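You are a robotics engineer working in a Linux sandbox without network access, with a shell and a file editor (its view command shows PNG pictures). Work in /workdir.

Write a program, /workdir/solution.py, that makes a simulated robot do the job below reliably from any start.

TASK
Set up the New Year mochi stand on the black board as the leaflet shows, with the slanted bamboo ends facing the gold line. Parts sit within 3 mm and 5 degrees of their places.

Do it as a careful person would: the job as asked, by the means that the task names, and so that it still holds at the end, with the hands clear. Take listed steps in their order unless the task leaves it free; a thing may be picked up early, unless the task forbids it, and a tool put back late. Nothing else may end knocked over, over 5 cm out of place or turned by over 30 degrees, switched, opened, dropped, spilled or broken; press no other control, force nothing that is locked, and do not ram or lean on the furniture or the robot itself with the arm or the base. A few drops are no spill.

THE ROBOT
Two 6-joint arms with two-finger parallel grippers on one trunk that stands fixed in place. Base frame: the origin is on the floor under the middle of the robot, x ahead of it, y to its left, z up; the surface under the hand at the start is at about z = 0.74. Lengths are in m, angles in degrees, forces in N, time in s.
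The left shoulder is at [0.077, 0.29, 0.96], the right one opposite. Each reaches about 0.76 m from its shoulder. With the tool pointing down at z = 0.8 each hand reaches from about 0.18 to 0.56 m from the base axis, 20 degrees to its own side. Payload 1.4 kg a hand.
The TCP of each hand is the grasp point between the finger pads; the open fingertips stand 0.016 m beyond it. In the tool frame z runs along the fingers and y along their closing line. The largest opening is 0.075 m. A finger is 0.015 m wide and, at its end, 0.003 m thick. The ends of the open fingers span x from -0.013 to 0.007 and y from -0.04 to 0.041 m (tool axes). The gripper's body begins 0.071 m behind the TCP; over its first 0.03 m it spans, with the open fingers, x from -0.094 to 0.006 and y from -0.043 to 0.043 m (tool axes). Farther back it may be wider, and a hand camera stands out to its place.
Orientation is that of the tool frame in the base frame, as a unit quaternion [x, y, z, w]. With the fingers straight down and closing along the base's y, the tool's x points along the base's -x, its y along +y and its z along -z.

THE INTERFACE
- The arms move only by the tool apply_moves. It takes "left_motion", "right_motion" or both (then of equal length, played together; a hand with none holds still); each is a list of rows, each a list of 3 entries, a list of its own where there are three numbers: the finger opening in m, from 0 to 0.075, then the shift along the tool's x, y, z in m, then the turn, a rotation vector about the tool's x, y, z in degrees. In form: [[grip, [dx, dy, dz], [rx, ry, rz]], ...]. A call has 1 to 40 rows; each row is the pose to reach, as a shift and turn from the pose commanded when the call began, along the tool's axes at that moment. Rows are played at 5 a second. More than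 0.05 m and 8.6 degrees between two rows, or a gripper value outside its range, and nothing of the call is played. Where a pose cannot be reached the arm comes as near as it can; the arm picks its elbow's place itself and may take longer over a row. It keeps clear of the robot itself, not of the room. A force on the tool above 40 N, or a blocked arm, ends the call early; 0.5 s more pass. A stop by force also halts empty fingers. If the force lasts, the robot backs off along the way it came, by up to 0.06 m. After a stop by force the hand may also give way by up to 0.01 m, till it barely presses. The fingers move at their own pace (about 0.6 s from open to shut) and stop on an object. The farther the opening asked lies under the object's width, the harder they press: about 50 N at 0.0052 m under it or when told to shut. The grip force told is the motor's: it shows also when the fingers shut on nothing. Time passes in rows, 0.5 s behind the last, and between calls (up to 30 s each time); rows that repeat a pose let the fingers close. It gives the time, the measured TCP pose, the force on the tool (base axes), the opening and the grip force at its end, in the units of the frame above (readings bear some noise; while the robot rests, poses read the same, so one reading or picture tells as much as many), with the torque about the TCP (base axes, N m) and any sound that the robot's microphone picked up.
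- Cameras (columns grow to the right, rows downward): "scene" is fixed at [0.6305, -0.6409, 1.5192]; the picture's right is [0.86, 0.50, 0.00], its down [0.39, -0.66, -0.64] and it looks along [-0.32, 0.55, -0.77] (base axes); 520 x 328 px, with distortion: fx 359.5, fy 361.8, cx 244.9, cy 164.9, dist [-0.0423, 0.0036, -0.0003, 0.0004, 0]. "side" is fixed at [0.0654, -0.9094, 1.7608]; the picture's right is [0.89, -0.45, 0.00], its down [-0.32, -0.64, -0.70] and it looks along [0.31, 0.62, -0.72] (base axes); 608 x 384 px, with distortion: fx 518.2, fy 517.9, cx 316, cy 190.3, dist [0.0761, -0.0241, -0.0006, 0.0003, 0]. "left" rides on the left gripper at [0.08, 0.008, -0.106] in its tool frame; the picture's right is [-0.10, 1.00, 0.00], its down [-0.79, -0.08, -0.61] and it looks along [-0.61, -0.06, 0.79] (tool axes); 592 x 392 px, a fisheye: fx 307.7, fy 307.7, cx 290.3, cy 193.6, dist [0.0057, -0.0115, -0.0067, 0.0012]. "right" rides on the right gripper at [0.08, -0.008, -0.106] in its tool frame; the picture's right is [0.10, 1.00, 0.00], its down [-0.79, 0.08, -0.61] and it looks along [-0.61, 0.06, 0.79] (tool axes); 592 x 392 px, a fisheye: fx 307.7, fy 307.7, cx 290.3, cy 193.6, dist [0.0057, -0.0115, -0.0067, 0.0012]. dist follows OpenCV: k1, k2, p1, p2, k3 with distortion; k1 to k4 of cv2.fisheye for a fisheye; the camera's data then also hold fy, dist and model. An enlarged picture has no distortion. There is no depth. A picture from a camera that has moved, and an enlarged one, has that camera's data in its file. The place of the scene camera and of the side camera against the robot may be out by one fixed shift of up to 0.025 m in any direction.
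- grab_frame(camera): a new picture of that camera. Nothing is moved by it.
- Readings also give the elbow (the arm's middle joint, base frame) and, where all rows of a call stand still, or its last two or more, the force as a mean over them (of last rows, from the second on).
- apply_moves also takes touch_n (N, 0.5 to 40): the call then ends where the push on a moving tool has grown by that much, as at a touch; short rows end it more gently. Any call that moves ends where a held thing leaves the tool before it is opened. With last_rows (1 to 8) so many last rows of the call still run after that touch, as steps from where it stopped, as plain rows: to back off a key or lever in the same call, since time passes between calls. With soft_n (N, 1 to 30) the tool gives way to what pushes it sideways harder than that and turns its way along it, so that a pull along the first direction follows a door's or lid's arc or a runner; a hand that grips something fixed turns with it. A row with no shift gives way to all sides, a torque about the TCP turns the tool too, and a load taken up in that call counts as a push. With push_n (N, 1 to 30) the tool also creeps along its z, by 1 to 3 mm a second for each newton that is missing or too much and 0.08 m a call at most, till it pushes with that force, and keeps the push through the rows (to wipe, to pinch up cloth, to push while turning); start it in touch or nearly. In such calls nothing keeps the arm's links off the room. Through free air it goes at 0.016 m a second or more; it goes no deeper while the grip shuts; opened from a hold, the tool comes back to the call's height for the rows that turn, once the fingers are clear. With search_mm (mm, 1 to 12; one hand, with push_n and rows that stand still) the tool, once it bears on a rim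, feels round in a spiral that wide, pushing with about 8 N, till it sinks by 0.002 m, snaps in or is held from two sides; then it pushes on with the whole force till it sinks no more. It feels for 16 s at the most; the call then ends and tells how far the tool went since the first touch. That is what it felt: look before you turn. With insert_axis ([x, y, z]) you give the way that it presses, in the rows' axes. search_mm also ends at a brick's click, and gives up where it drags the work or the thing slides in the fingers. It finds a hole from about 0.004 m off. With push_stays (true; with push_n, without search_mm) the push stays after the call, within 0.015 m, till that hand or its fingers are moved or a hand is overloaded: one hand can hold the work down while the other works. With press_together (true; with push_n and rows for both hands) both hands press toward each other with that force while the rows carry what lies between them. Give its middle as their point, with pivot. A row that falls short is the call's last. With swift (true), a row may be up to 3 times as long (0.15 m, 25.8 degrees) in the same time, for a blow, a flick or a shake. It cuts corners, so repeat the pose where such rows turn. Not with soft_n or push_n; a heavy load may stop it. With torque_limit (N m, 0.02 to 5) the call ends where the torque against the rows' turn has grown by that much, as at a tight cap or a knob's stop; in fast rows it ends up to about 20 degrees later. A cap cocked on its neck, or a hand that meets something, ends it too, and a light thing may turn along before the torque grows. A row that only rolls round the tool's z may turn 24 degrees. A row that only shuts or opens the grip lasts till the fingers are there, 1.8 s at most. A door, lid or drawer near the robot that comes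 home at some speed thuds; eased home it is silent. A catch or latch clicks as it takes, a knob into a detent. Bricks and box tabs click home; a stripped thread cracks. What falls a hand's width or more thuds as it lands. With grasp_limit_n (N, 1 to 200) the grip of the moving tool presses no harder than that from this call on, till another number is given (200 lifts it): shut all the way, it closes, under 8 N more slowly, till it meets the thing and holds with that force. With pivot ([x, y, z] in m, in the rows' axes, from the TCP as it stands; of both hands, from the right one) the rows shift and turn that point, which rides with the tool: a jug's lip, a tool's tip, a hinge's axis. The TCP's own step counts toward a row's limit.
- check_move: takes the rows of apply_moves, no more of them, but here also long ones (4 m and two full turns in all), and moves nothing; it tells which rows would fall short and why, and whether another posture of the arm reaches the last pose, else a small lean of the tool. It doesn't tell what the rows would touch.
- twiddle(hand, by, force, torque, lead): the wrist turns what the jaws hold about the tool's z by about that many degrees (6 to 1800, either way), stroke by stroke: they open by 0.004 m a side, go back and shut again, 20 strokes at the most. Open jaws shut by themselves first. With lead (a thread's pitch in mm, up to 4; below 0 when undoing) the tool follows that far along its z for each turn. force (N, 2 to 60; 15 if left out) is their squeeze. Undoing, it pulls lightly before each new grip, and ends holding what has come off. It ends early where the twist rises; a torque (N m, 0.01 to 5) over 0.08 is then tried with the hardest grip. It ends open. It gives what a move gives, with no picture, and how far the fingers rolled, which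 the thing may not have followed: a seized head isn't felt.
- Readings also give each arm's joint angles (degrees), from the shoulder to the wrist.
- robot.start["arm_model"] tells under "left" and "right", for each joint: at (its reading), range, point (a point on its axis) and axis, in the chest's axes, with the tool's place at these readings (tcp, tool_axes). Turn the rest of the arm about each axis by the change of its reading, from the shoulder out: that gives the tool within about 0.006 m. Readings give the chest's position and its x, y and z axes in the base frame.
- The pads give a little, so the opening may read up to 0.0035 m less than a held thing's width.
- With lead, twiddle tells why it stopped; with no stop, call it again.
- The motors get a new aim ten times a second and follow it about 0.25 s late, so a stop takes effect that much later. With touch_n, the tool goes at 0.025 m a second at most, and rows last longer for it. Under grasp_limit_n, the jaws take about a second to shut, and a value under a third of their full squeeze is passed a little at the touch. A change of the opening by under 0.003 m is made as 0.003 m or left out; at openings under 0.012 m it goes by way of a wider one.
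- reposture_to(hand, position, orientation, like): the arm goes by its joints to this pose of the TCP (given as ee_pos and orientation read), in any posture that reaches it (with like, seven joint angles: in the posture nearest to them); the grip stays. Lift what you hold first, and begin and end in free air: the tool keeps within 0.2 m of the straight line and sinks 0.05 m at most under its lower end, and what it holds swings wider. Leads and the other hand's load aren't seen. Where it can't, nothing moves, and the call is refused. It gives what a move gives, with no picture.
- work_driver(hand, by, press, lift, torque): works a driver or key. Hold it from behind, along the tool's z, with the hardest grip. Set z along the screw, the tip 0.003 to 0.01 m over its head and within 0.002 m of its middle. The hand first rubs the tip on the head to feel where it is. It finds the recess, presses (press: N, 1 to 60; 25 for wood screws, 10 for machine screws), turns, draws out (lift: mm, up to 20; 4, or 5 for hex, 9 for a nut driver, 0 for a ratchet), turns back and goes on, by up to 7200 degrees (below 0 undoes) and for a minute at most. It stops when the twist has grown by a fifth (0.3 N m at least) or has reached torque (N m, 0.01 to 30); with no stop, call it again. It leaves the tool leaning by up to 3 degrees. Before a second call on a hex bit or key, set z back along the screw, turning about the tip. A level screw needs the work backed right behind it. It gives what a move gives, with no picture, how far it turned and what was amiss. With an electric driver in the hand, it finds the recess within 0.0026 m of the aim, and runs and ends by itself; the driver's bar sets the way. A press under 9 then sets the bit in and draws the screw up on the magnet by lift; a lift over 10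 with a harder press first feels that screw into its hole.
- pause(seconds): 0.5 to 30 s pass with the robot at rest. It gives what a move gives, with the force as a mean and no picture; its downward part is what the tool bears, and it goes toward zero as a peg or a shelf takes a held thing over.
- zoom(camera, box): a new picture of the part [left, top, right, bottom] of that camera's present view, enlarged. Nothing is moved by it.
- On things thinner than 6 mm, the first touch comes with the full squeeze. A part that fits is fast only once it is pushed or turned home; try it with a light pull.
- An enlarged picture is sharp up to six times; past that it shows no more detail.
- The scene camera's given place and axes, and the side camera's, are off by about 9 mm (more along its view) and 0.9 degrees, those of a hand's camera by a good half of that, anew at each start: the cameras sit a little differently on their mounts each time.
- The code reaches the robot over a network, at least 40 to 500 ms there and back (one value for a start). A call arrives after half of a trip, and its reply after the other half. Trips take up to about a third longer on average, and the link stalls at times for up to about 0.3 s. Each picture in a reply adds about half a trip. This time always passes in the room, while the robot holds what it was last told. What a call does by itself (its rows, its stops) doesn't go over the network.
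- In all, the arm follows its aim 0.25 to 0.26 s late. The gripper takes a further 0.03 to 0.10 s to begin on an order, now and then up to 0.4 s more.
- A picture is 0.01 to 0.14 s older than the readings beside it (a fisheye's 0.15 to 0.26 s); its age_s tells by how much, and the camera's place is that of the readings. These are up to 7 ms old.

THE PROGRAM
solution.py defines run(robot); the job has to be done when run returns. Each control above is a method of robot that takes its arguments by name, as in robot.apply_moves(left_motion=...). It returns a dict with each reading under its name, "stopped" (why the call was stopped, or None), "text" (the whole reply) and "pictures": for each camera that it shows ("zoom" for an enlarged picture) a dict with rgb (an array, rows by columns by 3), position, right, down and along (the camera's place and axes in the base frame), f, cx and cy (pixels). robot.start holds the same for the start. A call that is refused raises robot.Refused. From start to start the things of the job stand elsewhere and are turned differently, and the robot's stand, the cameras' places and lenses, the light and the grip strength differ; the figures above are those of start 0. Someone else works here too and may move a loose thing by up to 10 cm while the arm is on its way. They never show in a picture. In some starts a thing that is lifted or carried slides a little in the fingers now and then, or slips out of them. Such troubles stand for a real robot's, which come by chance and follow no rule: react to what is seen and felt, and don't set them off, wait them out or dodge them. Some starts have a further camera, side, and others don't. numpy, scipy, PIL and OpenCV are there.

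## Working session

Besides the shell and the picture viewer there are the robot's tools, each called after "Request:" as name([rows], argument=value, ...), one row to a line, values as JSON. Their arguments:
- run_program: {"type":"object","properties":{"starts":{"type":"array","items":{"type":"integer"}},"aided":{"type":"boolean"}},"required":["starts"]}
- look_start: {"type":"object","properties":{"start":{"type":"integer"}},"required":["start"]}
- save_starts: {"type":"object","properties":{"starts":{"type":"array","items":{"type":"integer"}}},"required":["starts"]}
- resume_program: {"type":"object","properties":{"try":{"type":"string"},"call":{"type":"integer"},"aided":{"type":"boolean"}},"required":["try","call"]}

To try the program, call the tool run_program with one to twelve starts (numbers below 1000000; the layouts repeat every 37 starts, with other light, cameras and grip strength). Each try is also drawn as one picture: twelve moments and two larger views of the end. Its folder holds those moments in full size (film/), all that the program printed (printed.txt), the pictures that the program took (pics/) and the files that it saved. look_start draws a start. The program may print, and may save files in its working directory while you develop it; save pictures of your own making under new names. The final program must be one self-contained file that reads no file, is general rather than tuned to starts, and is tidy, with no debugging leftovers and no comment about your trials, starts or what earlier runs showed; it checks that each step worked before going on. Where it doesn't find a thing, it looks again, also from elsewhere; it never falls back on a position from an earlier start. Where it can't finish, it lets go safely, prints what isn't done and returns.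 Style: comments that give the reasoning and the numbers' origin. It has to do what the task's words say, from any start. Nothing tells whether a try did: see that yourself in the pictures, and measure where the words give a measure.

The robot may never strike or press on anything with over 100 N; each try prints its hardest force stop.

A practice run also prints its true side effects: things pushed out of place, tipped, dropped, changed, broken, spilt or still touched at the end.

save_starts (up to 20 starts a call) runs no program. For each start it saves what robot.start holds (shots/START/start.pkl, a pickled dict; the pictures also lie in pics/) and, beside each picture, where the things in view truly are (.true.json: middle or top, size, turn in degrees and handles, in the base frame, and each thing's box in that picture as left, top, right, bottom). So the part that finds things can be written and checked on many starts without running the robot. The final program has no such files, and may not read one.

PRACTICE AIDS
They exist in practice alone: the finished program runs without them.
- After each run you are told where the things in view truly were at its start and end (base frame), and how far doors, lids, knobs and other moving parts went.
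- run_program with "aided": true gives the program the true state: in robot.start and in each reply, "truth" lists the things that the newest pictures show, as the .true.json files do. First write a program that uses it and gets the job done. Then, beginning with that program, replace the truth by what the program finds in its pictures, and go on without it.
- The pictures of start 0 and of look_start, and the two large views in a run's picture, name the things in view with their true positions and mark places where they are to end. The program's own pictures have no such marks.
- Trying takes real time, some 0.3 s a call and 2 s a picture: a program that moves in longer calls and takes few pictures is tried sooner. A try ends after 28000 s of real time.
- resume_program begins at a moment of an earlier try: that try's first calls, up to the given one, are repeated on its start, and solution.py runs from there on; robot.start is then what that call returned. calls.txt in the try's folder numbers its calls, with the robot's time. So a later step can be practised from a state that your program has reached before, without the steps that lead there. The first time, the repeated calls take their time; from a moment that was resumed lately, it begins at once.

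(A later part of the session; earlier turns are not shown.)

```bash
cd /workdir && cat src/30_arm.py && cat exp/x2.py && cat exp/hook.py
```

```text
# The arm's errors, with what is known of them beforehand (mean, spread). They were identified by
# watching the board from many postures. The offsets and the camera's seat change at every start.
OFFSET, GIVE, BACKLASH, SEAT, STAND = (slice(n, n + 6) for n in range(0, 30, 6))
ERROR_MEAN = np.r_[np.zeros(6),
                   np.array([0, -0.04, -0.015, -0.19, -0.3, -0.12]) * DEG,   # per N m on the joint
                   np.array([-0.19, -0.05, 0, 0, -0.07, -0.06]) * DEG,
                   np.zeros(6),
                   np.array([0, 0, 0, 0, -1.0 * DEG, 0])]
ERROR_SPREAD = np.r_[np.array([0.5, 0.6, 0.6, 2.5, 2.5, 2.5]) * DEG,
                     np.array([0.02, 0.02, 0.02, 0.1, 0.1, 0.1]) * DEG,
                     np.full(6, 0.07 * DEG),
                     [5 * MM] * 3, [0.5 * DEG] * 3,
                     [2 * MM] * 3, [0.3 * DEG] * 3]
STIFFNESS = np.array([80.0, 80, 80, 10, 10, 10])  # N m per radian of lag, from the force readings
OPEN = 0.075


def camera_seat(sign):
    """The hand camera in the tool frame, as the task gives it; columns: right, down, along."""
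    axes = np.array([[0.0978 * sign, -0.7867, -0.6096], [0.9952, 0.0775 * sign, 0.0596 * sign], [0, -0.6125, 0.7905]])
    return pose(Rotation.from_matrix(axes).as_matrix(), (0.08, -0.008 * sign, -0.106))


class Arm:
    """Moves one arm in true joint angles, making up for its friction and for the errors of its readings."""

    def __init__(self, robot, side):
        self.robot, self.side, self.other = robot, side, None
        self.kin = Kinematics(robot.start, side)
        self.errors = ERROR_MEAN.copy()
        self.drift = np.eye(4)  # what the calibration leaves over in the present posture, as a look at the board tells
        self.grip = OPEN
        self.load, self.span, self.closed_to = None, None, None  # a held part, its width in the grip, and the reading of that
        self.hold, self.first_hold = None, None  # its pose in the tool frame, now and as it was taken
        self.read(robot.start)
        self.aim, self.way, self.astray = self.q.copy(), np.zeros(6), True

    def read(self, reply):
        side = self.side
        self.reported = pose(Rotation.from_quat(reply[side + "_orientation"]).as_matrix(), reply[side + "_ee_pos"])
        self.width, self.squeeze = reply[side + "_gripper_width"], reply[side + "_grasp_force"]
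        # Joint readings are rounded to 0.1 degrees; the tool's place, read to 0.1 mm, refines them.
        q = np.array(reply[side + "_joint angles"])[JOINTS] * DEG
        weight = 1 / np.array([1e-4] * 3 + [6e-4] * 3)
        J = np.vstack([self.kin.jacobian(q, self.reported[:3, 3]) * weight[:, None], np.eye(6) / 5e-4])
        miss = np.r_[offset(self.reported, self.kin.forward(q)) * weight, np.zeros(6)]
        self.q = q + np.linalg.lstsq(J, miss, rcond=None)[0]

    # The error model. Errors may be a stack, for the calibration's derivatives.

    def slack(self, q, lag, errors):
        """True minus read joint angles: the gears give, and take up their play, with the torque they carry."""
        torque = STIFFNESS * lag - self.kin.weight_torque(q)
        return (errors[..., OFFSET] + errors[..., GIVE] * torque
                + errors[..., BACKLASH] * np.tanh(torque / (0.002 * STIFFNESS)))

    def stand(self, errors):
        return nudged(pose(p=self.kin.base), errors[..., STAND]) @ pose(p=-self.kin.base)

    def seat(self, errors=None):
        return nudged(camera_seat(self.kin.sign), (self.errors if errors is None else errors)[..., SEAT])

    def joints(self):
        return self.q + self.slack(self.q, self.aim - self.q, self.errors)

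    def tool(self, joints=None):
        return self.drift @ self.stand(self.errors) @ self.kin.forward(self.joints() if joints is None else joints)

    def joints_for(self, T):
        return self.kin.inverse(inv(self.drift @ self.stand(self.errors)) @ T)

    def room(self, joints):
        return self.kin.room(joints - self.errors[OFFSET])

    def lag(self, q, way):
        """How far a joint that turns this way comes to rest behind its aim; measured, about 0.25 degrees scatter."""
        load = np.abs(self.kin.weight_torque(q))
        band = np.array([0.48, 0.4, 0.9, 0.55, 0.52, 0.8]) + np.array([0, 0.12, 0, 0.5, 2.6, 0]) * load
        return (np.array([0, -0.32, -0.1, -0.2, 0, 0]) + way * band) * DEG

    def aim_for(self, joints, way):
        lag = self.lag(joints, way)
        return joints - self.slack(joints, lag, self.errors) + lag

    # Motion

    def reposture(self, T):
        """A move to an absolute pose, after which the aim is known again."""
        self.aim = self.aim_for(self.joints_for(T), 0)
        T = self.kin.forward(self.aim)
        self.read(self.robot.reposture_to(hand=self.side, position=T[:3, 3].tolist(),
                                          orientation=Rotation.from_matrix(T[:3, :3]).as_quat().tolist(),
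                                          like=np.insert(self.aim / DEG, 2, 0).tolist()))
        self.way, self.astray = np.zeros(6), False

    def play(self, aims, **options):
        """Sends joint aims as rows, split to keep within a row's limits. Returns why it was stopped, if it was."""
        rows = [self.aim]
        for aim in aims:
            step = offset(self.kin.forward(aim), self.kin.forward(rows[-1]))
            parts = int(max(np.linalg.norm(step[:3]) / 0.046, np.linalg.norm(step[3:]) / (8 * DEG))) + 1
            rows += list(np.linspace(rows[-1], aim, parts + 1)[1:])
        for first in range(1, len(rows), 40):
            steps = inv(self.kin.forward(self.aim)) @ self.kin.forward(np.array(rows[first:first + 40]))
            motion = [[float(self.grip), T[:3, 3].tolist(), (rotv(T[:3, :3]) / DEG).tolist()] for T in steps]
            reply = self.robot.apply_moves(**{self.side + "_motion": motion}, **options)
            self.aim = rows[first:first + 40][-1]
            stopped = reply["stopped"] or ("short by" in reply["text"] and "a row fell short")
            for arm in self, self.other:
                arm.read(reply)
                if stopped:  # that resets the commands of both arms
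                    arm.aim, arm.way, arm.astray = arm.q.copy(), np.zeros(6), "now the measured one" not in stopped
            if stopped:
                return stopped
        return None

    def follow(self, path, rest=0):
        """Runs through true joint angles, each aim led by the lag; a joint with nothing to do is left alone."""
        if self.room(np.asarray(path)).min() < -3 * DEG:
            raise Trouble("the way leads out of the arm's reach")
        at, aim, aims = self.joints(), self.aim, []
        start, way = at, self.way
        surplus = aim - self.aim_for(at, way)  # the friction here beyond the model; it fades within a few degrees
        for goal in path:
            turns = np.abs(goal - at) > 0.04 * DEG
            surplus = np.where(turns & (np.sign(goal - at) != way), 0, surplus)
            way, at = np.where(turns, np.sign(goal - at), way), np.where(turns, goal, at)
            aim = np.where(turns, self.aim_for(goal, way) + surplus * np.exp(-np.abs(at - start) / (3 * DEG)), aim)
            aims.append(np.clip(aim, self.kin.low + 0.1 * DEG, self.kin.high - 0.1 * DEG))
        self.way = way
        return self.play(aims + aims[-1:] * rest)

    def travel(self, corners, speed, rest=3):
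        """Goes through joint angles, from the first, easing in and out."""
        gone = np.r_[0, np.cumsum(np.abs(np.diff(corners, axis=0) * (1, 1, 1, 0.7, 0.7, 0.7)).max(1))]
        along = gone[-1] * eased(int(gone[-1] / speed * 5) + 2)
        return self.follow(np.array([np.interp(along, gone, angles) for angles in np.transpose(corners)]).T, rest)

    def straight(self, A, B, speed):
        """Joint angles along the straight way from A to B, five a second. A stretched arm turns its joints
        far for a short way; a joint's turn counts as the arc of a 0.2 m lever."""
        step = offset(B, A)
        length = max(np.linalg.norm(step[:3]), 0.2 * np.abs(self.joints_for(B) - self.joints_for(A)).max())
        return self.joints_for(nudged(A, eased(int(length / speed * 5) + 2)[:, None] * step))

    def line(self, T, speed):
        return self.follow(self.straight(self.tool(), T, speed), rest=2)

    def stir(self, T):
        """Two shrinking level circles round T: a part that has caught on its mouth's ledge finds the way in."""
        left = np.linspace(1, 0, 17)[:, None]
        circles = 2.5 * MM * np.sqrt(left) * turn(2, 4 * np.pi * left[:, 0])[:, 0]
        return self.follow(self.joints_for(shifted(T, circles)), rest=2)

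    def nudge(self, goal, point, tolerance):
        """One small correction of the tool, judged at a point of it. Every joint that moves adds its scatter,
        twice as much if it has to reverse, so the set of joints that promises the least error is taken."""
        at, tool = self.joints(), self.tool()
        miss = offset(goal @ pose(p=point), tool @ pose(p=point)) / tolerance
        J = self.kin.jacobian(at, apply(self.kin.forward(at), point)) / tolerance[:, None]
        best, least = None, np.inf
        for chosen in itertools.product((0, 1), repeat=6):
            if any(chosen):
                step = np.linalg.lstsq(J * chosen, miss, rcond=None)[0]
                scatter = chosen * np.where(np.sign(step) == self.way, 0.12, 0.24) * DEG * (1, 1.5, 1.5, 1, 1, 1)
                cost = np.sum((miss - J @ step) ** 2) + np.sum((J * scatter) ** 2)
                if cost < least:
                    best, least = step, cost
        return self.follow([at + best], rest=3)

    def settle(self, goal, point, tolerance, tries=6):
        """Corrects until the point is within the tolerances (three shifts, three turns) of its goal."""
        for _ in range(tries):
            if np.all(np.abs(offset(goal @ pose(p=point), self.tool() @ pose(p=point))) < tolerance):
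                break
            self.nudge(goal, point, tolerance)

    def approach(self, T):
        """A straight move whose last 25 mm are slow: that lands within a millimetre, where a fast one overshoots by two."""
        start = self.tool()
        slow = nudged(T, offset(start, T) * min(1, 0.025 / np.linalg.norm(start[:3, 3] - T[:3, 3])))
        return self.follow(np.vstack([self.straight(start, slow, 0.06), self.straight(slow, T, 0.012)]), rest=2)

    def feels_load(self):
        """Empty fingers shut all the way, where the thinnest part reads 2 mm, or rest at their opening with under 0.7 N."""
        return self.width > 1.2 * MM and self.squeeze > 1

    def relax(self):
        """Stops pressing, so that the hand doesn't start forward and drag its load as the fingers open."""
        self.way = np.zeros(6)
        return self.play([self.aim_for(self.joints(), self.way)] * 3)

    def set_grip(self, opening, rows=2, **options):
        self.grip = opening
        return self.play([self.aim] * rows, **options)

    def await_fingers(self):
        """Under a low limit the fingers close slowly, and on soft food they overshoot and come back."""
        for _ in range(5):
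            before = self.width
            self.play([self.aim] * 2)
            if abs(self.width - before) < 0.5 * MM:
                break


def eased(rows):
    share = np.linspace(0, 1, rows + 1)[1:]
    return (share + share ** 2 * (3 - 2 * share)) / 2

def _work(job):
    sc=job.scene; job.survey(); R=_L['r']
    key=int(round(sc.board.pose[0,3]*1e5))
    S=_STRAT(job)
    for part,N in (sc.parts[2],30),(sc.parts[3],16):
        sc.due=lambda:part
        try:
            move=sc.plan(part,False); arm=move.arm; job.park(arm.other)
            if not job.close_in(part,move): move=sc.plan(part,False); job.close_in(part,move,True)
        except job.troubles as t: _log('skip',t); continue
        arm.settle(shifted(part.pose@move.grip,MM*UP),FINGERTIPS,tolerances(2,2,1,4),3)
        def call(g,rows,**k):
            t=R.t; arm.grip=g; arm.play([arm.aim]*rows,**k); out.append('%.1f/%.1f(%.1f)'%(arm.width/MM,arm.squeeze,R.t-t))
        def pause(s):
            arm.read(R.pause(seconds=s)); out.append('P%.1f/%.1f'%(arm.width/MM,arm.squeeze))
        w=move.width
        for i in range(N):
            out=[]
            call(w+14*MM,1,grasp_limit_n=3); call(w+4*MM,2); out=[]
            if S==0: call(0,3,grasp_limit_n=3); pause(1.5); call(0,2); call(0,2)
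            if S==1: call(0,3,grasp_limit_n=1.5); call(0,2); call(0,2)
            if S==2: call(0,12,grasp_limit_n=2.2); call(0,2); call(0,2)
            if S==3: call(0,1,grasp_limit_n=3); g=arm.width-.5*MM; call(g,2,grasp_limit_n=200); call(g,2)
            if S==4: call(.87*w,3,grasp_limit_n=2); call(.87*w,2); call(.87*w,2)
            if S==5:
                for g in np.arange(w+MM,.85*w,-3.05*MM): call(g,1,grasp_limit_n=200)
                call(g,2)
            _log('CYC',S,part.name[0],' '.join(out))
        arm.set_grip(opening_for(w)); job.back_off(arm,part)
    return ['experiment %d'%S]
Job.work=_work
def _STRAT(job):
    x=job.scene.parts[0].pose[0,3]-job.scene.board.pose[0,3], job.scene.parts[0].pose[1,3]-job.scene.board.pose[1,3]
    table={0:(.035,.333),1:(-.123,-.025),3:(-.053,.422),7:(-.004,.39),10:(-.067,.234),11:(-.131,.404)}
    return int(np.argmin([np.hypot(x[0]-a,x[1]-b) for a,b in table.values()]))


import pickle, time, traceback
_L={'f':None,'r':None,'views':[], 'job':None}
def _log(*a):
    _L['f'].write(' '.join(str(x) for x in a)+'\n'); _L['f'].flush()
def _v6(d): return '[%s | %s]'%(' '.join('%.1f'%(x/MM) for x in d[:3]),' '.join('%.1f'%(x/DEG) for x in d[3:]))
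class _Logged:
    def __init__(s,robot): s.r=robot; s.start=robot.start; s.Refused=robot.Refused; s.n=0; s.t=0; s.truth=None; s.f=open('calls_text.txt','w')
    def __getattr__(s,name):
        def call(**kw):
            s.n+=1; r=getattr(s.r,name)(**kw); s.t=r.get('time_s',s.t); s.last=r
            if r.get('pictures') and name=='grab_frame': s.truth=r.get('truth')
            s.f.write(f'--- {s.n} {name} '+' '.join(f'{k}={len(v)} rows, last {np.round(np.r_[v[-1][0],v[-1][1],v[-1][2]],4).tolist()}' if k.endswith('motion') else f'{k}={v}' for k,v in kw.items())+'\n'+r['text']+'\n'); s.f.flush()
            if r.get('stopped'): _log('   !! stopped',s.n,r['stopped'])
            for l in r['text'].split('\n'):
                if 'sound' in l.lower() or 'hear' in l.lower() or 'short by' in l: _log('   !!',s.n,l[:200])
            return r
        return call
_TN={'pedestal':('wooden pedestal',0),'dish':('offering dish',0),'large mochi':('large round mochi',0),'small mochi':('small round mochi',0),'orange':('little orange',90),'fan':('paper fan',90),'posy':('bamboo posy',90)}
def _truth(part,T):
    """estimate minus truth, both relative to the board"""
    tr=_L['r'].truth; sc=_L['job'].scene
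    if not tr or part.name not in _TN: return ''
    for t in tr:
        if t['name']=='lacquer board': _L['B']=standing(t['centre'][0]-.006,t['centre'][1],.762,(t['yaw']+90)*DEG)
    c=[t for t in tr if t['name']==_TN[part.name][0]]
    if not c or 'B' not in _L: return ''
    E=_L['B']@inv(sc.board.pose)@T; mid=apply(E,np.array([0,0,part.box[:,2].max()/2]))
    t=min(c,key=lambda t:np.linalg.norm(np.array(t['centre'])-mid))
    return 'est-truth %.1f %.1f z%.1f yaw %.1f lean %.1f/%s'%(*((mid-t['centre'])[:2]/MM),(E[2,3]-t['foot_top_z'][0])/MM,wrap(yaw_of(E)-(t['yaw']+_TN[part.name][1])*DEG,2*np.pi/part.turns)/DEG if part.turns<5 else 0,lean_of(E)/DEG,t.get('tilt'))
def _wrap(cls,name,before=None,after=None):
    if not hasattr(cls,name): return
    old=getattr(cls,name)
    def new(self,*a,**k):
        if before: before(self,*a,**k)
        r=old(self,*a,**k)
        if after: after(r,self,*a,**k)
        return r
    setattr(cls,name,new)
def _at(): return '@%d t%.0f'%(_L['r'].n,_L['r'].t)
_fit0=fit
def fit(views,shape,T,spread,*a):
    f=_fit0(views,shape,T,spread,*a); _L['fit']=f; _L['guess']=T; return f
def _keep(view):
    sc=_L['job'].scene
    _L['views'].append(dict(n=_L['r'].n,side=view.arm.side,pic={k:v for k,v in list(_L['r'].last['pictures'].values())[0].items()},q=view.q,lag=view.lag,opening=view.opening,camera=view.camera,tool=view.tool(),errors=view.arm.errors.copy(),drift=view.arm.drift,
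        poses=[t.pose for t in (sc.board,sc.leaflet,sc.holder,*sc.parts)],other=(view.arm.other.q,view.arm.other.aim,view.arm.other.width,view.arm.other.errors.copy()),truth=_L['r'].truth,hold=view.arm.hold if view.arm.load else None))
_wrap(Eyes,'whole',after=lambda r,s,*a,**k:_keep(r)); _wrap(Eyes,'close_up',after=lambda r,s,*a,**k:_keep(r))
_wrap(Eyes,'calibrate',after=lambda r,s,v:_log('calibrated',r,[len(x) for x in s.calibration.records.values()],len(s.calibration.tips),_at()))
_wrap(Eyes,'find',after=lambda r,s,p,v,*a,**k:_log('  find',p.name,len(v),'none' if r is None else 'q%.2f n%d (%.3f %.3f %.0f) %s'%(r.quality,r.count,*r.pose[:2,3],yaw_of(r.pose)/DEG,_truth(p,r.pose))))
_wrap(Eyes,'see_board',after=lambda r,s,v:_log('  board',r,'q%.2f n%d'%(_L['fit'].quality,_L['fit'].count),'seen',_v6(offset(_L['fit'].pose,_L['guess'])),'drift',_v6(offset(v.arm.drift@s.scene.board.pose,s.scene.board.pose))))
_wrap(Eyes,'measure',after=lambda r,s,p,*a,**k:_log('  measure',p.name,_at(),'q%.2f n%d'%(_L['fit'].quality,_L['fit'].count),'NONE' if r is None else _v6(offset(r,p.pose))+' '+_truth(p,r)))
def _plan(m,s,p,*a,**k):
    d=lambda T:'%d/%d'%(lean_of(-T)/DEG,m.arm.room(m.arm.joints_for(T))/DEG)
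    _log('PLAN',p.name,_at(),m.arm.side,'cost %.1f'%m.cost,d(p.pose@m.grip),'held' if s.hand_with(p) else '','>',d(m.goal@m.grip),'goal',np.round((inv(s.board.pose)@m.goal)[:3,3]/MM).tolist(),'handover' if m.taker else '')
_wrap(Scene,'plan',after=_plan)
_wrap(Arm,'approach',after=lambda r,s,T,*a,**k:_log('  approach',_at(),_v6(offset(s.tool(),T))))
_wrap(Arm,'nudge',after=lambda r,s,g,p,t:_log('  nudge',_v6(offset(s.tool()@pose(p=p),g@pose(p=p)))))
_wrap(Arm,'set_grip',after=lambda r,s,o,*a,**k:_log('  grip',_at(),'%.1f -> %.1f mm %.1f N'%(o/MM,s.width/MM,s.squeeze)))
_wrap(Scene,'misplacement',after=lambda r,s,p,*a:_log('  MISPLACED',p.name,'%.2f'%r))
_wrap(Arm,'feels_load',after=lambda r,s:r or _log('  feels',r,'%.1f mm %.1f N'%(s.width/MM,s.squeeze)))
_wrap(Job,'watch',after=lambda r,s,a,p:_log('  watch',_at(),a.side,'face %.2f'%abs(unit(apply(p.pose,p.middle)-(a.tool()@a.seat())[:3,3])@p.pose[:3,0])))
_wrap(Job,'release',before=lambda s,a,T=None:T is not None and _log('  SEATED',_v6(offset(a.tool()@a.hold,T))))
_wrap(Job,'steady_fan',before=lambda s:_log('NOTE steady'))
_L['moves']=[]
def _f0(s,path,*a,**k): _L['m']=dict(n=_L['r'].n,side=s.side,q0=s.q.copy(),at0=s.joints(),aim0=s.aim.copy(),way0=s.way.copy(),path=np.array(path),errors=s.errors.copy(),by=traceback.extract_stack(limit=3)[0].name,load=s.load and s.load.name)
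def _f1(r,s,path,*a,**k): _L['moves'].append(dict(_L['m'],q1=s.q.copy(),at1=s.joints(),aim1=s.aim.copy(),way1=s.way.copy(),stopped=r))
_wrap(Arm,'follow',_f0,_f1)
_wrap(Job,'__init__',after=lambda r,s,robot:_L.update(job=s))
_T0=Trouble.__init__
def _T(self,*a): _log('TROUBLE',_at(),*a); _T0(self,*a)
Trouble.__init__=_T
_run0=run
def run(robot):
    _L['f']=open('log.txt','w'); _L['r']=_Logged(robot)
    try: _run0(_L['r'])
    except Exception: _log(traceback.format_exc()); print('EXC',traceback.format_exc().split('\n')[-2][-70:])
    _log('END',_at(),'cpu %.0f'%time.process_time())
    pickle.dump((_L['views'],{k:v for k,v in robot.start.items() if k!='pictures'}),open('views.pkl','wb')); pickle.dump(_L['moves'],open('moves.pkl','wb'))
def _snap():
    j=_L['job']; sc=j.scene
    S=dict(n=_L['r'].n,arms=[{k:(sc.parts.index(v) if k=='load' and v is not None else v) for k,v in a.__dict__.items() if k not in('robot','kin','other')} for a in j.arms],
           things=[{k:v for k,v in t.__dict__.items() if k in('pose','lost','done','tries','doubts')} for t in (sc.board,sc.leaflet,sc.holder,*sc.parts)])
    _L.setdefault('snaps',[]).append(pickle.loads(pickle.dumps(S))); pickle.dump(_L['snaps'],open('snaps.pkl','wb'))
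_wrap(Scene,'plan',before=lambda *a,**k:_snap()); _wrap(Job,'watch',before=lambda *a,**k:_snap())
_T1=Trouble.__init__
def _T2(self,*a): _snap(); _T1(self,*a)
Trouble.__init__=_T2
_wrap(Arm,'stir',after=lambda r,s,T:_log('  stir',_at(),_v6(offset(s.tool(),shifted(T,6*MM*UP)))))
_wrap(Job,'inspect',before=lambda s:_log('INSPECT',_at()))
def _peek(r,s,o,*a,**k):
    sc=_L['job'].scene
    if sc.fan.pose is not None and sc.due() is sc.fan and sc.on_board(sc.fan) and o>0:
        t=[t for t in _L['r'].grab_frame(camera=s.other.side).get('truth') or [] if t['name']=='paper fan']
        _log('  PEEK fan tilt',t and (t[0]['tilt'],t[0]['centre']))
_wrap(Arm,'set_grip',after=_peek)
_wrap(Arm,'await_fingers',after=lambda r,s:_log('  await',_at(),'%.1f mm %.1f N'%(s.width/MM,s.squeeze)))
```

```bash
cd /workdir && cat src/70_planning.py
```

```text
# ---------------------------------------------------------------- clearance, ways and plans

HOVER = 22 * MM      # a part's foot above the mouth of its place; slow descents this long land best
TRAVEL_ROOM = 0.022  # beside a moving arm, which trails its aim and cuts corners
TRAVEL_SPEED = 25 * DEG
LINK_RADIUS = 0.04
# The controller keeps this far from the axes of the other upper arm, forearm and wrist, as check_move shows.
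LINK_GUARDS = 0.14, 0.11, 0.095
TRUNK = [cuboid((-200, 145), (-400, 400), (0, 930)), cuboid((-100, 115), (-100, 100), (930, 1700))]
# Other people's things stand farther along the bench, none within 0.58 m of the board's middle.
NEIGHBOURS = [cuboid((-300, 400), y, (-22, 80)) for y in ((570, 1200), (-1200, -570))]
NEIGHBOURS += [cuboid((80, 400), (540, 1200), (-22, 250))]

# A part's way to a goal with one grip. Sink: how deep it goes in there. Taker: the other hand's move, at a hand-over.
Move = collections.namedtuple("Move", "cost arm grip width goal sink taker", defaults=[None, 0, None])


def cheapest(moves):
    return min([Move(np.inf, None, None, None), *moves], key=lambda move: move.cost)


def hand_bodies(tool, opening):
    """The hand as posed groups of solids, the camera last."""
    fingers = [(tool @ pose(p=(0, side * opening / 2, 0)), finger) for finger, side in zip(FINGERS, (1, -1))]
    return fingers + [(tool, PALM), (tool, CAMERA)]


def link_points(arm, joints):
    """The elbow, the middle of the forearm, and the two joints of the wrist."""
    points = arm.kin.links(joints)[1]
    return np.stack([points[..., 2, :], points[..., 2:4, :].mean(-2), points[..., 3, :], points[..., 4, :]], -2)


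def arm_bodies(arm, joints, opening, radii=LINK_GUARDS):
    ball = lathe([(450, -1000), (1050, -420), (1050, 420), (450, 1000)], sides=8).points
    points = arm.kin.links(joints)[1]
    links = [Solid(np.vstack([radius * ball + points[i], radius * ball + points[i + 1]])) for i, radius in enumerate(radii, 1)]
    return [(np.eye(4), links)] + hand_bodies(arm.tool(joints), opening)


def arm_distances(arm, joints, opening, bodies, load=None):
    """Distances as above for the arm at a stack of joint angles; the load is points in the tool frame."""
    hand, needs = HAND_POINTS + HAND_SIDES * np.reshape(opening, (-1, 1, 1)) / 2, HAND_ROOM
    if load is not None:
        hand, needs = np.vstack([hand[0], load]), np.r_[needs, np.zeros(len(load))]
    points = np.concatenate([apply(arm.tool(joints), hand), link_points(arm, joints)], -2)
    return distances(points, np.r_[needs, np.full(4, LINK_RADIUS)], bodies)


def stand_off(part, T, tool):
    """Where the hand starts toward a grip: halfway between above it and behind it, 25 mm over the part's top."""
    way = unit(UP - tool[..., :3, 2] - tool[..., :3, 1] * tool[..., 2:3, 1])  # in the plane between the fingers
    rise = apply(T, part.box)[..., 2].max(-1) - tool[..., 2, 3] + 0.016 * np.abs(tool[..., 2, 2]) + 0.025
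    return shifted(tool, way * (rise / np.maximum(way[..., 2], 0.3))[..., None])


class Scene:
    """What is known of the bench, and what the arms can do on it."""

    def __init__(self, arms):
        self.arms, self.parts = arms, parts_in_order()
        arms[1].other, arms[0].other = arms
        self.board = Thing("board", board_shape(), Patch(IS_RED, 8, (600, 3500)))
        self.leaflet, self.holder = Thing("leaflet", leaflet_shape()), Thing("fan holder", holder_shape())
        self.fan = next(part for part in self.parts if part.name == "fan")

    def due(self):
        return next((part for part in self.parts if not part.done), None)

    def carry_loads(self):
        for arm in self.arms:
            if arm.load:
                arm.load.pose = arm.tool() @ arm.hold

    def things(self, without=()):
        self.carry_loads()
        return [thing for thing in (self.board, self.leaflet, self.holder, *self.parts)
                if thing.pose is not None and thing not in without]

    def bodies(self, without=()):
        found = [(thing.pose, thing.shape.solids) for thing in self.things(without)] + [(np.eye(4), TRUNK)]
        if self.board.pose is not None:
            found.append((standing(*self.board.pose[:3, 3]), NEIGHBOURS))
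        return found

    def bodies_for(self, arm):
        """All that this arm must keep off, the other arm included, and the points of its own load."""
        other = arm.other
        load = arm.load and apply(arm.hold, arm.load.points)
        return self.bodies([arm.load]) + arm_bodies(other, other.joints(), other.grip), load

    # Ways

    def way(self, arm, goal):
        """The shortest clear way to these joint angles, by way of poses above and behind its ends: its corners
        and its speed. Where no roomy way exists, one with half the room is taken at half the speed."""
        start = arm.joints()
        bodies, load = self.bodies_for(arm)
        ends = np.array([start, goal])
        end_room = arm_distances(arm, ends, arm.grip, bodies, load)
        known = {}

        def clear(a, b, care):
            if (a.tobytes(), b.tobytes()) not in known:
                path = np.linspace(a, b, int(np.abs(b - a).max() / (2 * DEG)) + 2)
                gone = np.linalg.norm(arm.tool(path)[:, None, :3, 3] - arm.tool(ends)[:, :3, 3], axis=-1)
                known[a.tobytes(), b.tobytes()] = gone[..., None], arm_distances(arm, path, arm.grip, bodies, load)
            gone, room = known[a.tobytes(), b.tobytes()]
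            # Near its ends a way may be as tight as they are.
            return np.all(room >= np.minimum((end_room - 2 * MM + 0.2 * care ** 2 * gone).min(1), care * TRAVEL_ROOM))

        def corners(joints):
            T = arm.tool(joints)
            back = unit((arm.kin.base - T[:3, 3]) * (1, 1, 0))
            shifts = np.array([up * UP + b * back for up in (0.03, 0.06, 0.1, 0.15, 0.21) for b in (0, 0.04, 0.09, 0.16)])
            found = arm.joints_for(shifted(T, shifts))
            found[:, 3] = np.minimum(found[:, 3], 80 * DEG)  # high up, the hand has to lean forward
            return [joints, *found[arm.room(found) > 3 * DEG]]

        def length(way):
            return np.linalg.norm(np.diff(way, axis=0) * (1, 1, 1, 0.5, 0.5, 0.3), axis=1).sum()

        ways = sorted(((start, a, b, goal) for a in corners(start) for b in corners(goal)), key=length)
        for care, way in itertools.product((1, 0.5), ways):
            if clear(*way[:2], care) and clear(*way[2:], care) and clear(*way[1:3], care):
                return np.array(way), care * TRAVEL_SPEED
        return None

    def viewpoints(self, arm, points, distance, without=()):
        """Poses of the tool from which the camera sees these points from that far, clear of its fingers.
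        Each has a cost that grows with what is hidden, and as the arm nears a joint's end or a thing."""
        headings, tilts = np.mgrid[-100:101:12.5, -30:51:10].reshape(2, -1) * DEG
        R, seat = turn(2, headings) @ turn(1, -tilts) @ FINGERS_DOWN, arm.seat()
        tools = pose(R, points.mean(0) - R @ apply(seat, distance * unit(np.array([0, -0.25, 1]))))
        joints, (bodies, _) = arm.joints_for(tools), self.bodies_for(arm)
        able = arm.room(joints) > 6 * DEG
        gaps = arm_distances(arm, joints[able], OPEN, bodies).min(-1) if able.any() else []
        other, found = arm.other, []
        screens = self.bodies(without) + arm_bodies(other, other.joints(), other.width, [LINK_RADIUS] * 3)
        for T, q, gap in zip(tools[able], joints[able], gaps):
            if gap > 0.015:
                eye = (T @ seat)[:3, 3]
                hidden = np.any([solid.hides(apply(inv(B), eye), apply(inv(B), points), 0) for B, solids in screens for solid in solids], 0)
                found.append((3 * hidden.mean() + np.exp(-arm.room(q) / (15 * DEG)) + 40 * (FAR - gap), T))
        return found

    # Plans

    def effort(self, arm, part, T, grips, widths, bodies):
        """How awkward it is to take or leave a part at T with these grips: infinite if impossible, else a sum
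        that grows as joints near their ends, as the hand leans, and as it nears something. Without bodies,
        only the joints are judged. T may be a stack."""
        tools = T @ grips
        # The grip is judged a little raised, as the fingertips may brush what the part stands on.
        stations = np.stack([shifted(tools, 3 * MM * UP), stand_off(part, T, tools), shifted(tools, (part.sink + HOVER) * UP)])
        joints = arm.joints_for(stations)
        room = arm.room(joints).min(0)
        cost = 2 * np.exp(-np.maximum(room, 0) / (6 * DEG)) + 0.2 * ((lean_of(-tools) - 15 * DEG) / (45 * DEG)) ** 2
        # An arm that is nearly straight is soft up and down and can hardly correct its reach.
        cost = np.where(room > 2.5 * DEG, cost + 2 * np.exp(-np.maximum(joints[0, ..., 2] - 20 * DEG, 0) / (12 * DEG)), np.inf)
        able = np.isfinite(cost)
        if bodies and able.any():
            openings = opening_for(np.broadcast_to(widths, able.shape)[able])
            ways = np.stack([joints[0][able], (joints[0][able] + joints[1][able]) / 2, joints[1][able]])
            gaps = arm_distances(arm, ways, openings, bodies).min(0)
            cost[able] += np.where(gaps.min(-1) > 0, np.exp(-np.maximum(gaps, 0) / (5 * MM)).sum(-1), np.inf)
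        return cost

    def efforts(self, part, poses, grips, widths):
        """The efforts by pose, arm and grip."""
        bodies = self.bodies([part])
        return np.array([[self.effort(arm, part, T, grips, widths, bodies) for arm in self.arms] for T in poses])

    def free_places(self, part):
        places = self.board.pose @ part.places
        taken = [other.pose[:3, 3] for other in self.parts if other.name == part.name and other is not part and other.pose is not None]
        return np.array([T for T in places if all(np.linalg.norm(T[:3, 3] - p) > 0.03 for p in taken)])

    def drift_below(self, part):
        """How far the part that carries this one in the stack stands off its own place."""
        n = self.parts.index(part)
        return (self.parts[n - 1].pose - self.board.pose)[:3, 3] * (1, 1, 0) if 0 < n < 5 and self.parts[n - 1].done else np.zeros(3)

    def misplacement(self, part, seen):
        """How far a part seen there is from the nearest of its places, as a share of the 3 mm and 5 degrees allowed.
        In the stack, it has to suit both the board and the part below."""
        middle = pose(p=part.middle)
        misses = np.array([offset(part.alike(seen, T) @ middle, T @ middle) for T in self.free_places(part)])
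        misses[:, 2] /= 2  # heights are measured less well, and only tell whether it has gone home
        misses[:, :3] = max(misses[:, :3], misses[:, :3] - self.drift_below(part), key=np.linalg.norm)
        return np.maximum(np.linalg.norm(misses[:, :3], axis=1) / (3 * MM), np.linalg.norm(misses[:, 3:], axis=1) / (5 * DEG)).min()

    def free_spots(self, part, rest=np.eye(4)):
        """Poses on the table, in front of the board or beside it, where a part can be set down in this way.
        They leave a hand room round the part that is due."""
        board = self.board.pose[:3, 3] * (1, 1, 0)
        spots = board + np.mgrid[-0.17:0.06:0.02, -0.36:0.37:0.02, TABLE_Z:1].reshape(3, -1).T
        radius = np.linalg.norm(apply(rest, part.points)[:, :2], axis=1).max()
        room = distances(spots[:, None] + 0.015 * UP, radius, self.bodies([part]))[:, 1:].min(1) > 0.018
        room &= spots[:, 0] - radius > board[0] - 0.21
        if self.due() is not part and self.due().pose is not None:
            room &= np.linalg.norm(spots - self.due().pose[:3, 3], axis=1) > 0.15
        return pose(turn(2, np.arange(0, 360, 15) * DEG), spots[room, None]).reshape(-1, 4, 4) @ rest

    def hand_with(self, part):
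        return next((arm for arm in self.arms if arm.load is part), None)

    def on_board(self, part):
        return self.board.shape.solids[0].distance(apply(inv(self.board.pose), part.pose[:3, 3]) * (1, 1, 0)) < 1e-6

    def in_holder(self):
        return (self.holder.pose is not None and not self.hand_with(self.fan)
                and near(self.fan.pose, self.holder.pose @ IN_HOLDER, 8, 10))

    def in_slot(self):
        return near(self.fan.pose, self.board.pose @ self.fan.places[0], 3, 5)

    def tipped_in_slot(self):
        """Whether the fan is off its place chiefly because it leans forward or back."""
        miss = apply(inv(self.board.pose @ self.fan.places[0]) @ self.fan.pose, self.fan.middle)
        return self.in_slot() and abs(miss[0]) > abs(miss[1])

    def topmost(self, part):
        """The highest part that rests on this one, or the part itself."""
        pile = [other for other in self.parts if other.pose is not None and not other.lost
                and np.linalg.norm((other.pose - part.pose)[:2, 3]) < 0.035]
        return max(pile, key=lambda other: apply(other.pose, other.middle)[2])

    def holds(self, part):
        """The grips that a part's next move can begin with: their costs for each arm, their poses, their widths."""
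        hand = self.hand_with(part)
        if hand:
            costs = np.array([[0 if arm is hand else np.inf] for arm in self.arms])
            return costs, inv(hand.hold)[None], np.array([hand.span])
        return self.efforts(part, [part.pose], part.grips, part.widths)[0] + part.doubts, part.grips, part.widths

    def plan(self, part, direct=True):
        """The next move of a part: to its place if one grip serves at both ends, else to a change of grip."""
        places = shifted(self.free_places(part), self.drift_below(part) / 2)
        here, grips, widths = self.holds(part)
        there = self.efforts(part, places, grips, widths)
        k, a, g = np.unravel_index(np.argmin(here + there), there.shape)
        moves = [Move(here[a, g] + there[k, a, g], self.arms[a], grips[g], widths[g], places[k], part.sink)] * direct
        firsts = self.easiest(here, grips, widths)
        if cheapest(moves).cost > 4:
            if self.hand_with(part):
                there = self.efforts(part, places, part.grips, part.widths)
            seconds = self.easiest(there.min(0) + part.doubts, part.grips, part.widths)
            if part is self.fan:
                moves += self.hand_overs(part, firsts, seconds)
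            else:
                moves += self.relays(part, firsts, self.free_spots(part), seconds)
        if np.isinf(cheapest(moves).cost) and lean_of(part.pose) > 20 * DEG:
            moves = self.rightings(part, firsts)
        if np.isinf(cheapest(moves).cost):
            raise NoGrip(f"no grip takes the {part.name} toward its place")
        return cheapest(moves)

    def rightings(self, part, firsts):
        """Moves that stand a fallen part up on the table, or turn it as it lies so that a hand then can."""
        moves = self.relays(part, firsts, self.free_spots(part)) if part is not self.fan else []
        if np.isfinite(cheapest(moves).cost):
            return moves
        tilts = np.arctan2(-part.grips[:, 2, 0], -part.grips[:, 2, 2]) / DEG
        leans = np.where((tilts > 0) & (tilts < (115 if part is self.fan else 55)), lean_of(-part.pose @ part.grips), np.inf)
        seconds = self.easiest(np.array([leans, leans]), part.grips, part.widths)
        return self.relays(part, firsts, self.free_spots(part, part.resting(part.pose[:3, :3])), seconds)

    def hindrance(self, part):
        """A part on the table without which this one could be taken."""
        loose = [other for other in self.parts if not (other.done or other.pose is None or other in (part, self.fan))]
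        for other in sorted(loose, key=lambda other: np.linalg.norm((other.pose - part.pose)[:3, 3]))[:3]:
            T, other.pose = other.pose, None
            try:
                self.plan(part)
                return other
            except NoGrip:
                continue
            finally:
                other.pose = T
        raise NoGrip(f"no grip takes the {part.name} toward its place")

    def way_out(self, part):
        """The move that leaves a held part safely: the fan in its holder, any other on the table."""
        to_holder = part is self.fan and self.holder.pose is not None
        spots = (self.holder.pose @ IN_HOLDER)[None] if to_holder else self.free_spots(part)
        move = cheapest(self.relays(part, self.easiest(*self.holds(part)), spots))
        if np.isinf(move.cost):
            raise NoGrip(f"there is no place to set the {part.name} down")
        return move._replace(sink=HOLDER_DEPTH * to_holder)

    def steadying(self):
        """The best way to have the fingers on both faces of the fan's leaf as it stands in its slot."""
        costs, grips, widths = self.holds(self.fan)
        move = cheapest(self.easiest(np.where(widths < 5 * MM, costs, np.inf), grips, widths))
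        if np.isinf(move.cost):
            raise NoGrip("no hand gets to the fan's leaf")
        return move._replace(goal=self.board.pose @ self.fan.places[0])

    def easiest(self, costs, grips, widths):
        return [Move(costs[a, g], self.arms[a], grips[g], widths[g])
                for a in (0, 1) for g in np.argsort(costs[a])[:12] if np.isfinite(costs[a, g])]

    def costs_at(self, part, moves, spots, bodies=None):
        return np.array([move.cost + self.effort(move.arm, part, spots, move.grip, move.width, bodies) for move in moves])

    def relays(self, part, firsts, spots, seconds=None):
        """The best move with one of the first grips to one of the spots, where one of the second can take over."""
        def costs(spots, bodies):
            onward = 0 if seconds is None else self.costs_at(part, seconds, spots, bodies).min(0)
            return self.costs_at(part, firsts, spots, bodies) + onward

        if not firsts or seconds == [] or not len(spots):
            return []
        # Clearance is slow to work out, so that is done for a sample of the spots that the joints allow.
        rough = costs(spots, None).min(0)
        order = np.argsort(rough)[:np.isfinite(rough).sum() + 1]
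        spots = spots[order[np.unique((np.linspace(0, 0.7, 60) ** 2 * len(order)).astype(int))]]
        total = costs(spots, self.bodies([part]))
        i, k = np.unravel_index(np.argmin(total), total.shape)
        return [firsts[i]._replace(cost=total[i, k] + 1, goal=spots[k])]

    def hand_overs(self, part, firsts, seconds):
        """The fan can't stand by itself, so it goes from hand to hand in the air, low over the table.
        One that is picked up lying is passed leaning, as no hand gets low enough to hold it upright."""
        leans = (0, 25, 50) if not firsts or lean_of(-firsts[0].grip) > 65 * DEG else (0,)
        spots = np.array([standing(x, y, z, yaw * DEG) for x in np.arange(0.36, 0.49, 0.04) for y in np.arange(-0.24, 0.25, 0.06)
                          for z in (0.78, 0.82, 0.86) for yaw in range(-60, 61, 15)])
        spots = np.vstack([spots @ pose(p=FAN_HUB * MM) @ pose(turn(1, lean * DEG)) @ pose(p=-FAN_HUB * MM) for lean in leans])
        bodies = self.bodies([part])
        spots = spots[distances(apply(spots, part.points), 0, bodies).min(1) > 0.035]
        pairs = [(giver, taker, min(self.passing(part, giver, taker), self.passing(part, taker, giver)))
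                 for giver in firsts for taker in seconds if giver.arm is not taker.arm]
        pairs = [(giver._replace(cost=giver.cost + 1 + 4 * np.exp(-gap / (5 * MM))), taker) for giver, taker, gap in pairs if gap > 2 * MM]
        moves = []
        for giver, taker in sorted(pairs, key=lambda pair: pair[0].cost + pair[1].cost)[:12]:
            rough = self.costs_at(part, [giver, taker], spots).sum(0)
            best = spots[np.argsort(rough + 4 * spots[:, 2, 3])[:40]]
            total = self.costs_at(part, [giver, taker], best, bodies).sum(0) + 4 * (best[:, 2, 3] - 0.78)
            for k in np.argsort(total)[:np.isfinite(total).sum()]:
                joints = [move.arm.joints_for(best[k] @ move.grip) for move in (giver, taker)]
                links = distances(link_points(taker.arm, joints[1]), LINK_RADIUS, arm_bodies(giver.arm, joints[0], giver.width))
                if links[1:].min() > 0.015:
                    moves.append(giver._replace(cost=total[k], goal=best[k], taker=taker))
                    break
        return moves

    @staticmethod
    def passing(part, moving, still):
        """The clearance between an open hand on its way to or from a part and the hand that holds it."""
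        away = (stand_off(part, np.eye(4), moving.grip) - moving.grip)[:3, 3]
        tools = np.array([shifted(moving.grip, share * away) for share in (0, 0.15, 0.4)])
        hand = apply(tools, HAND_POINTS + HAND_SIDES * opening_for(moving.width) / 2)
        return distances(hand, HAND_ROOM / 2, hand_bodies(still.grip, still.width))[:, 1:].min()
```

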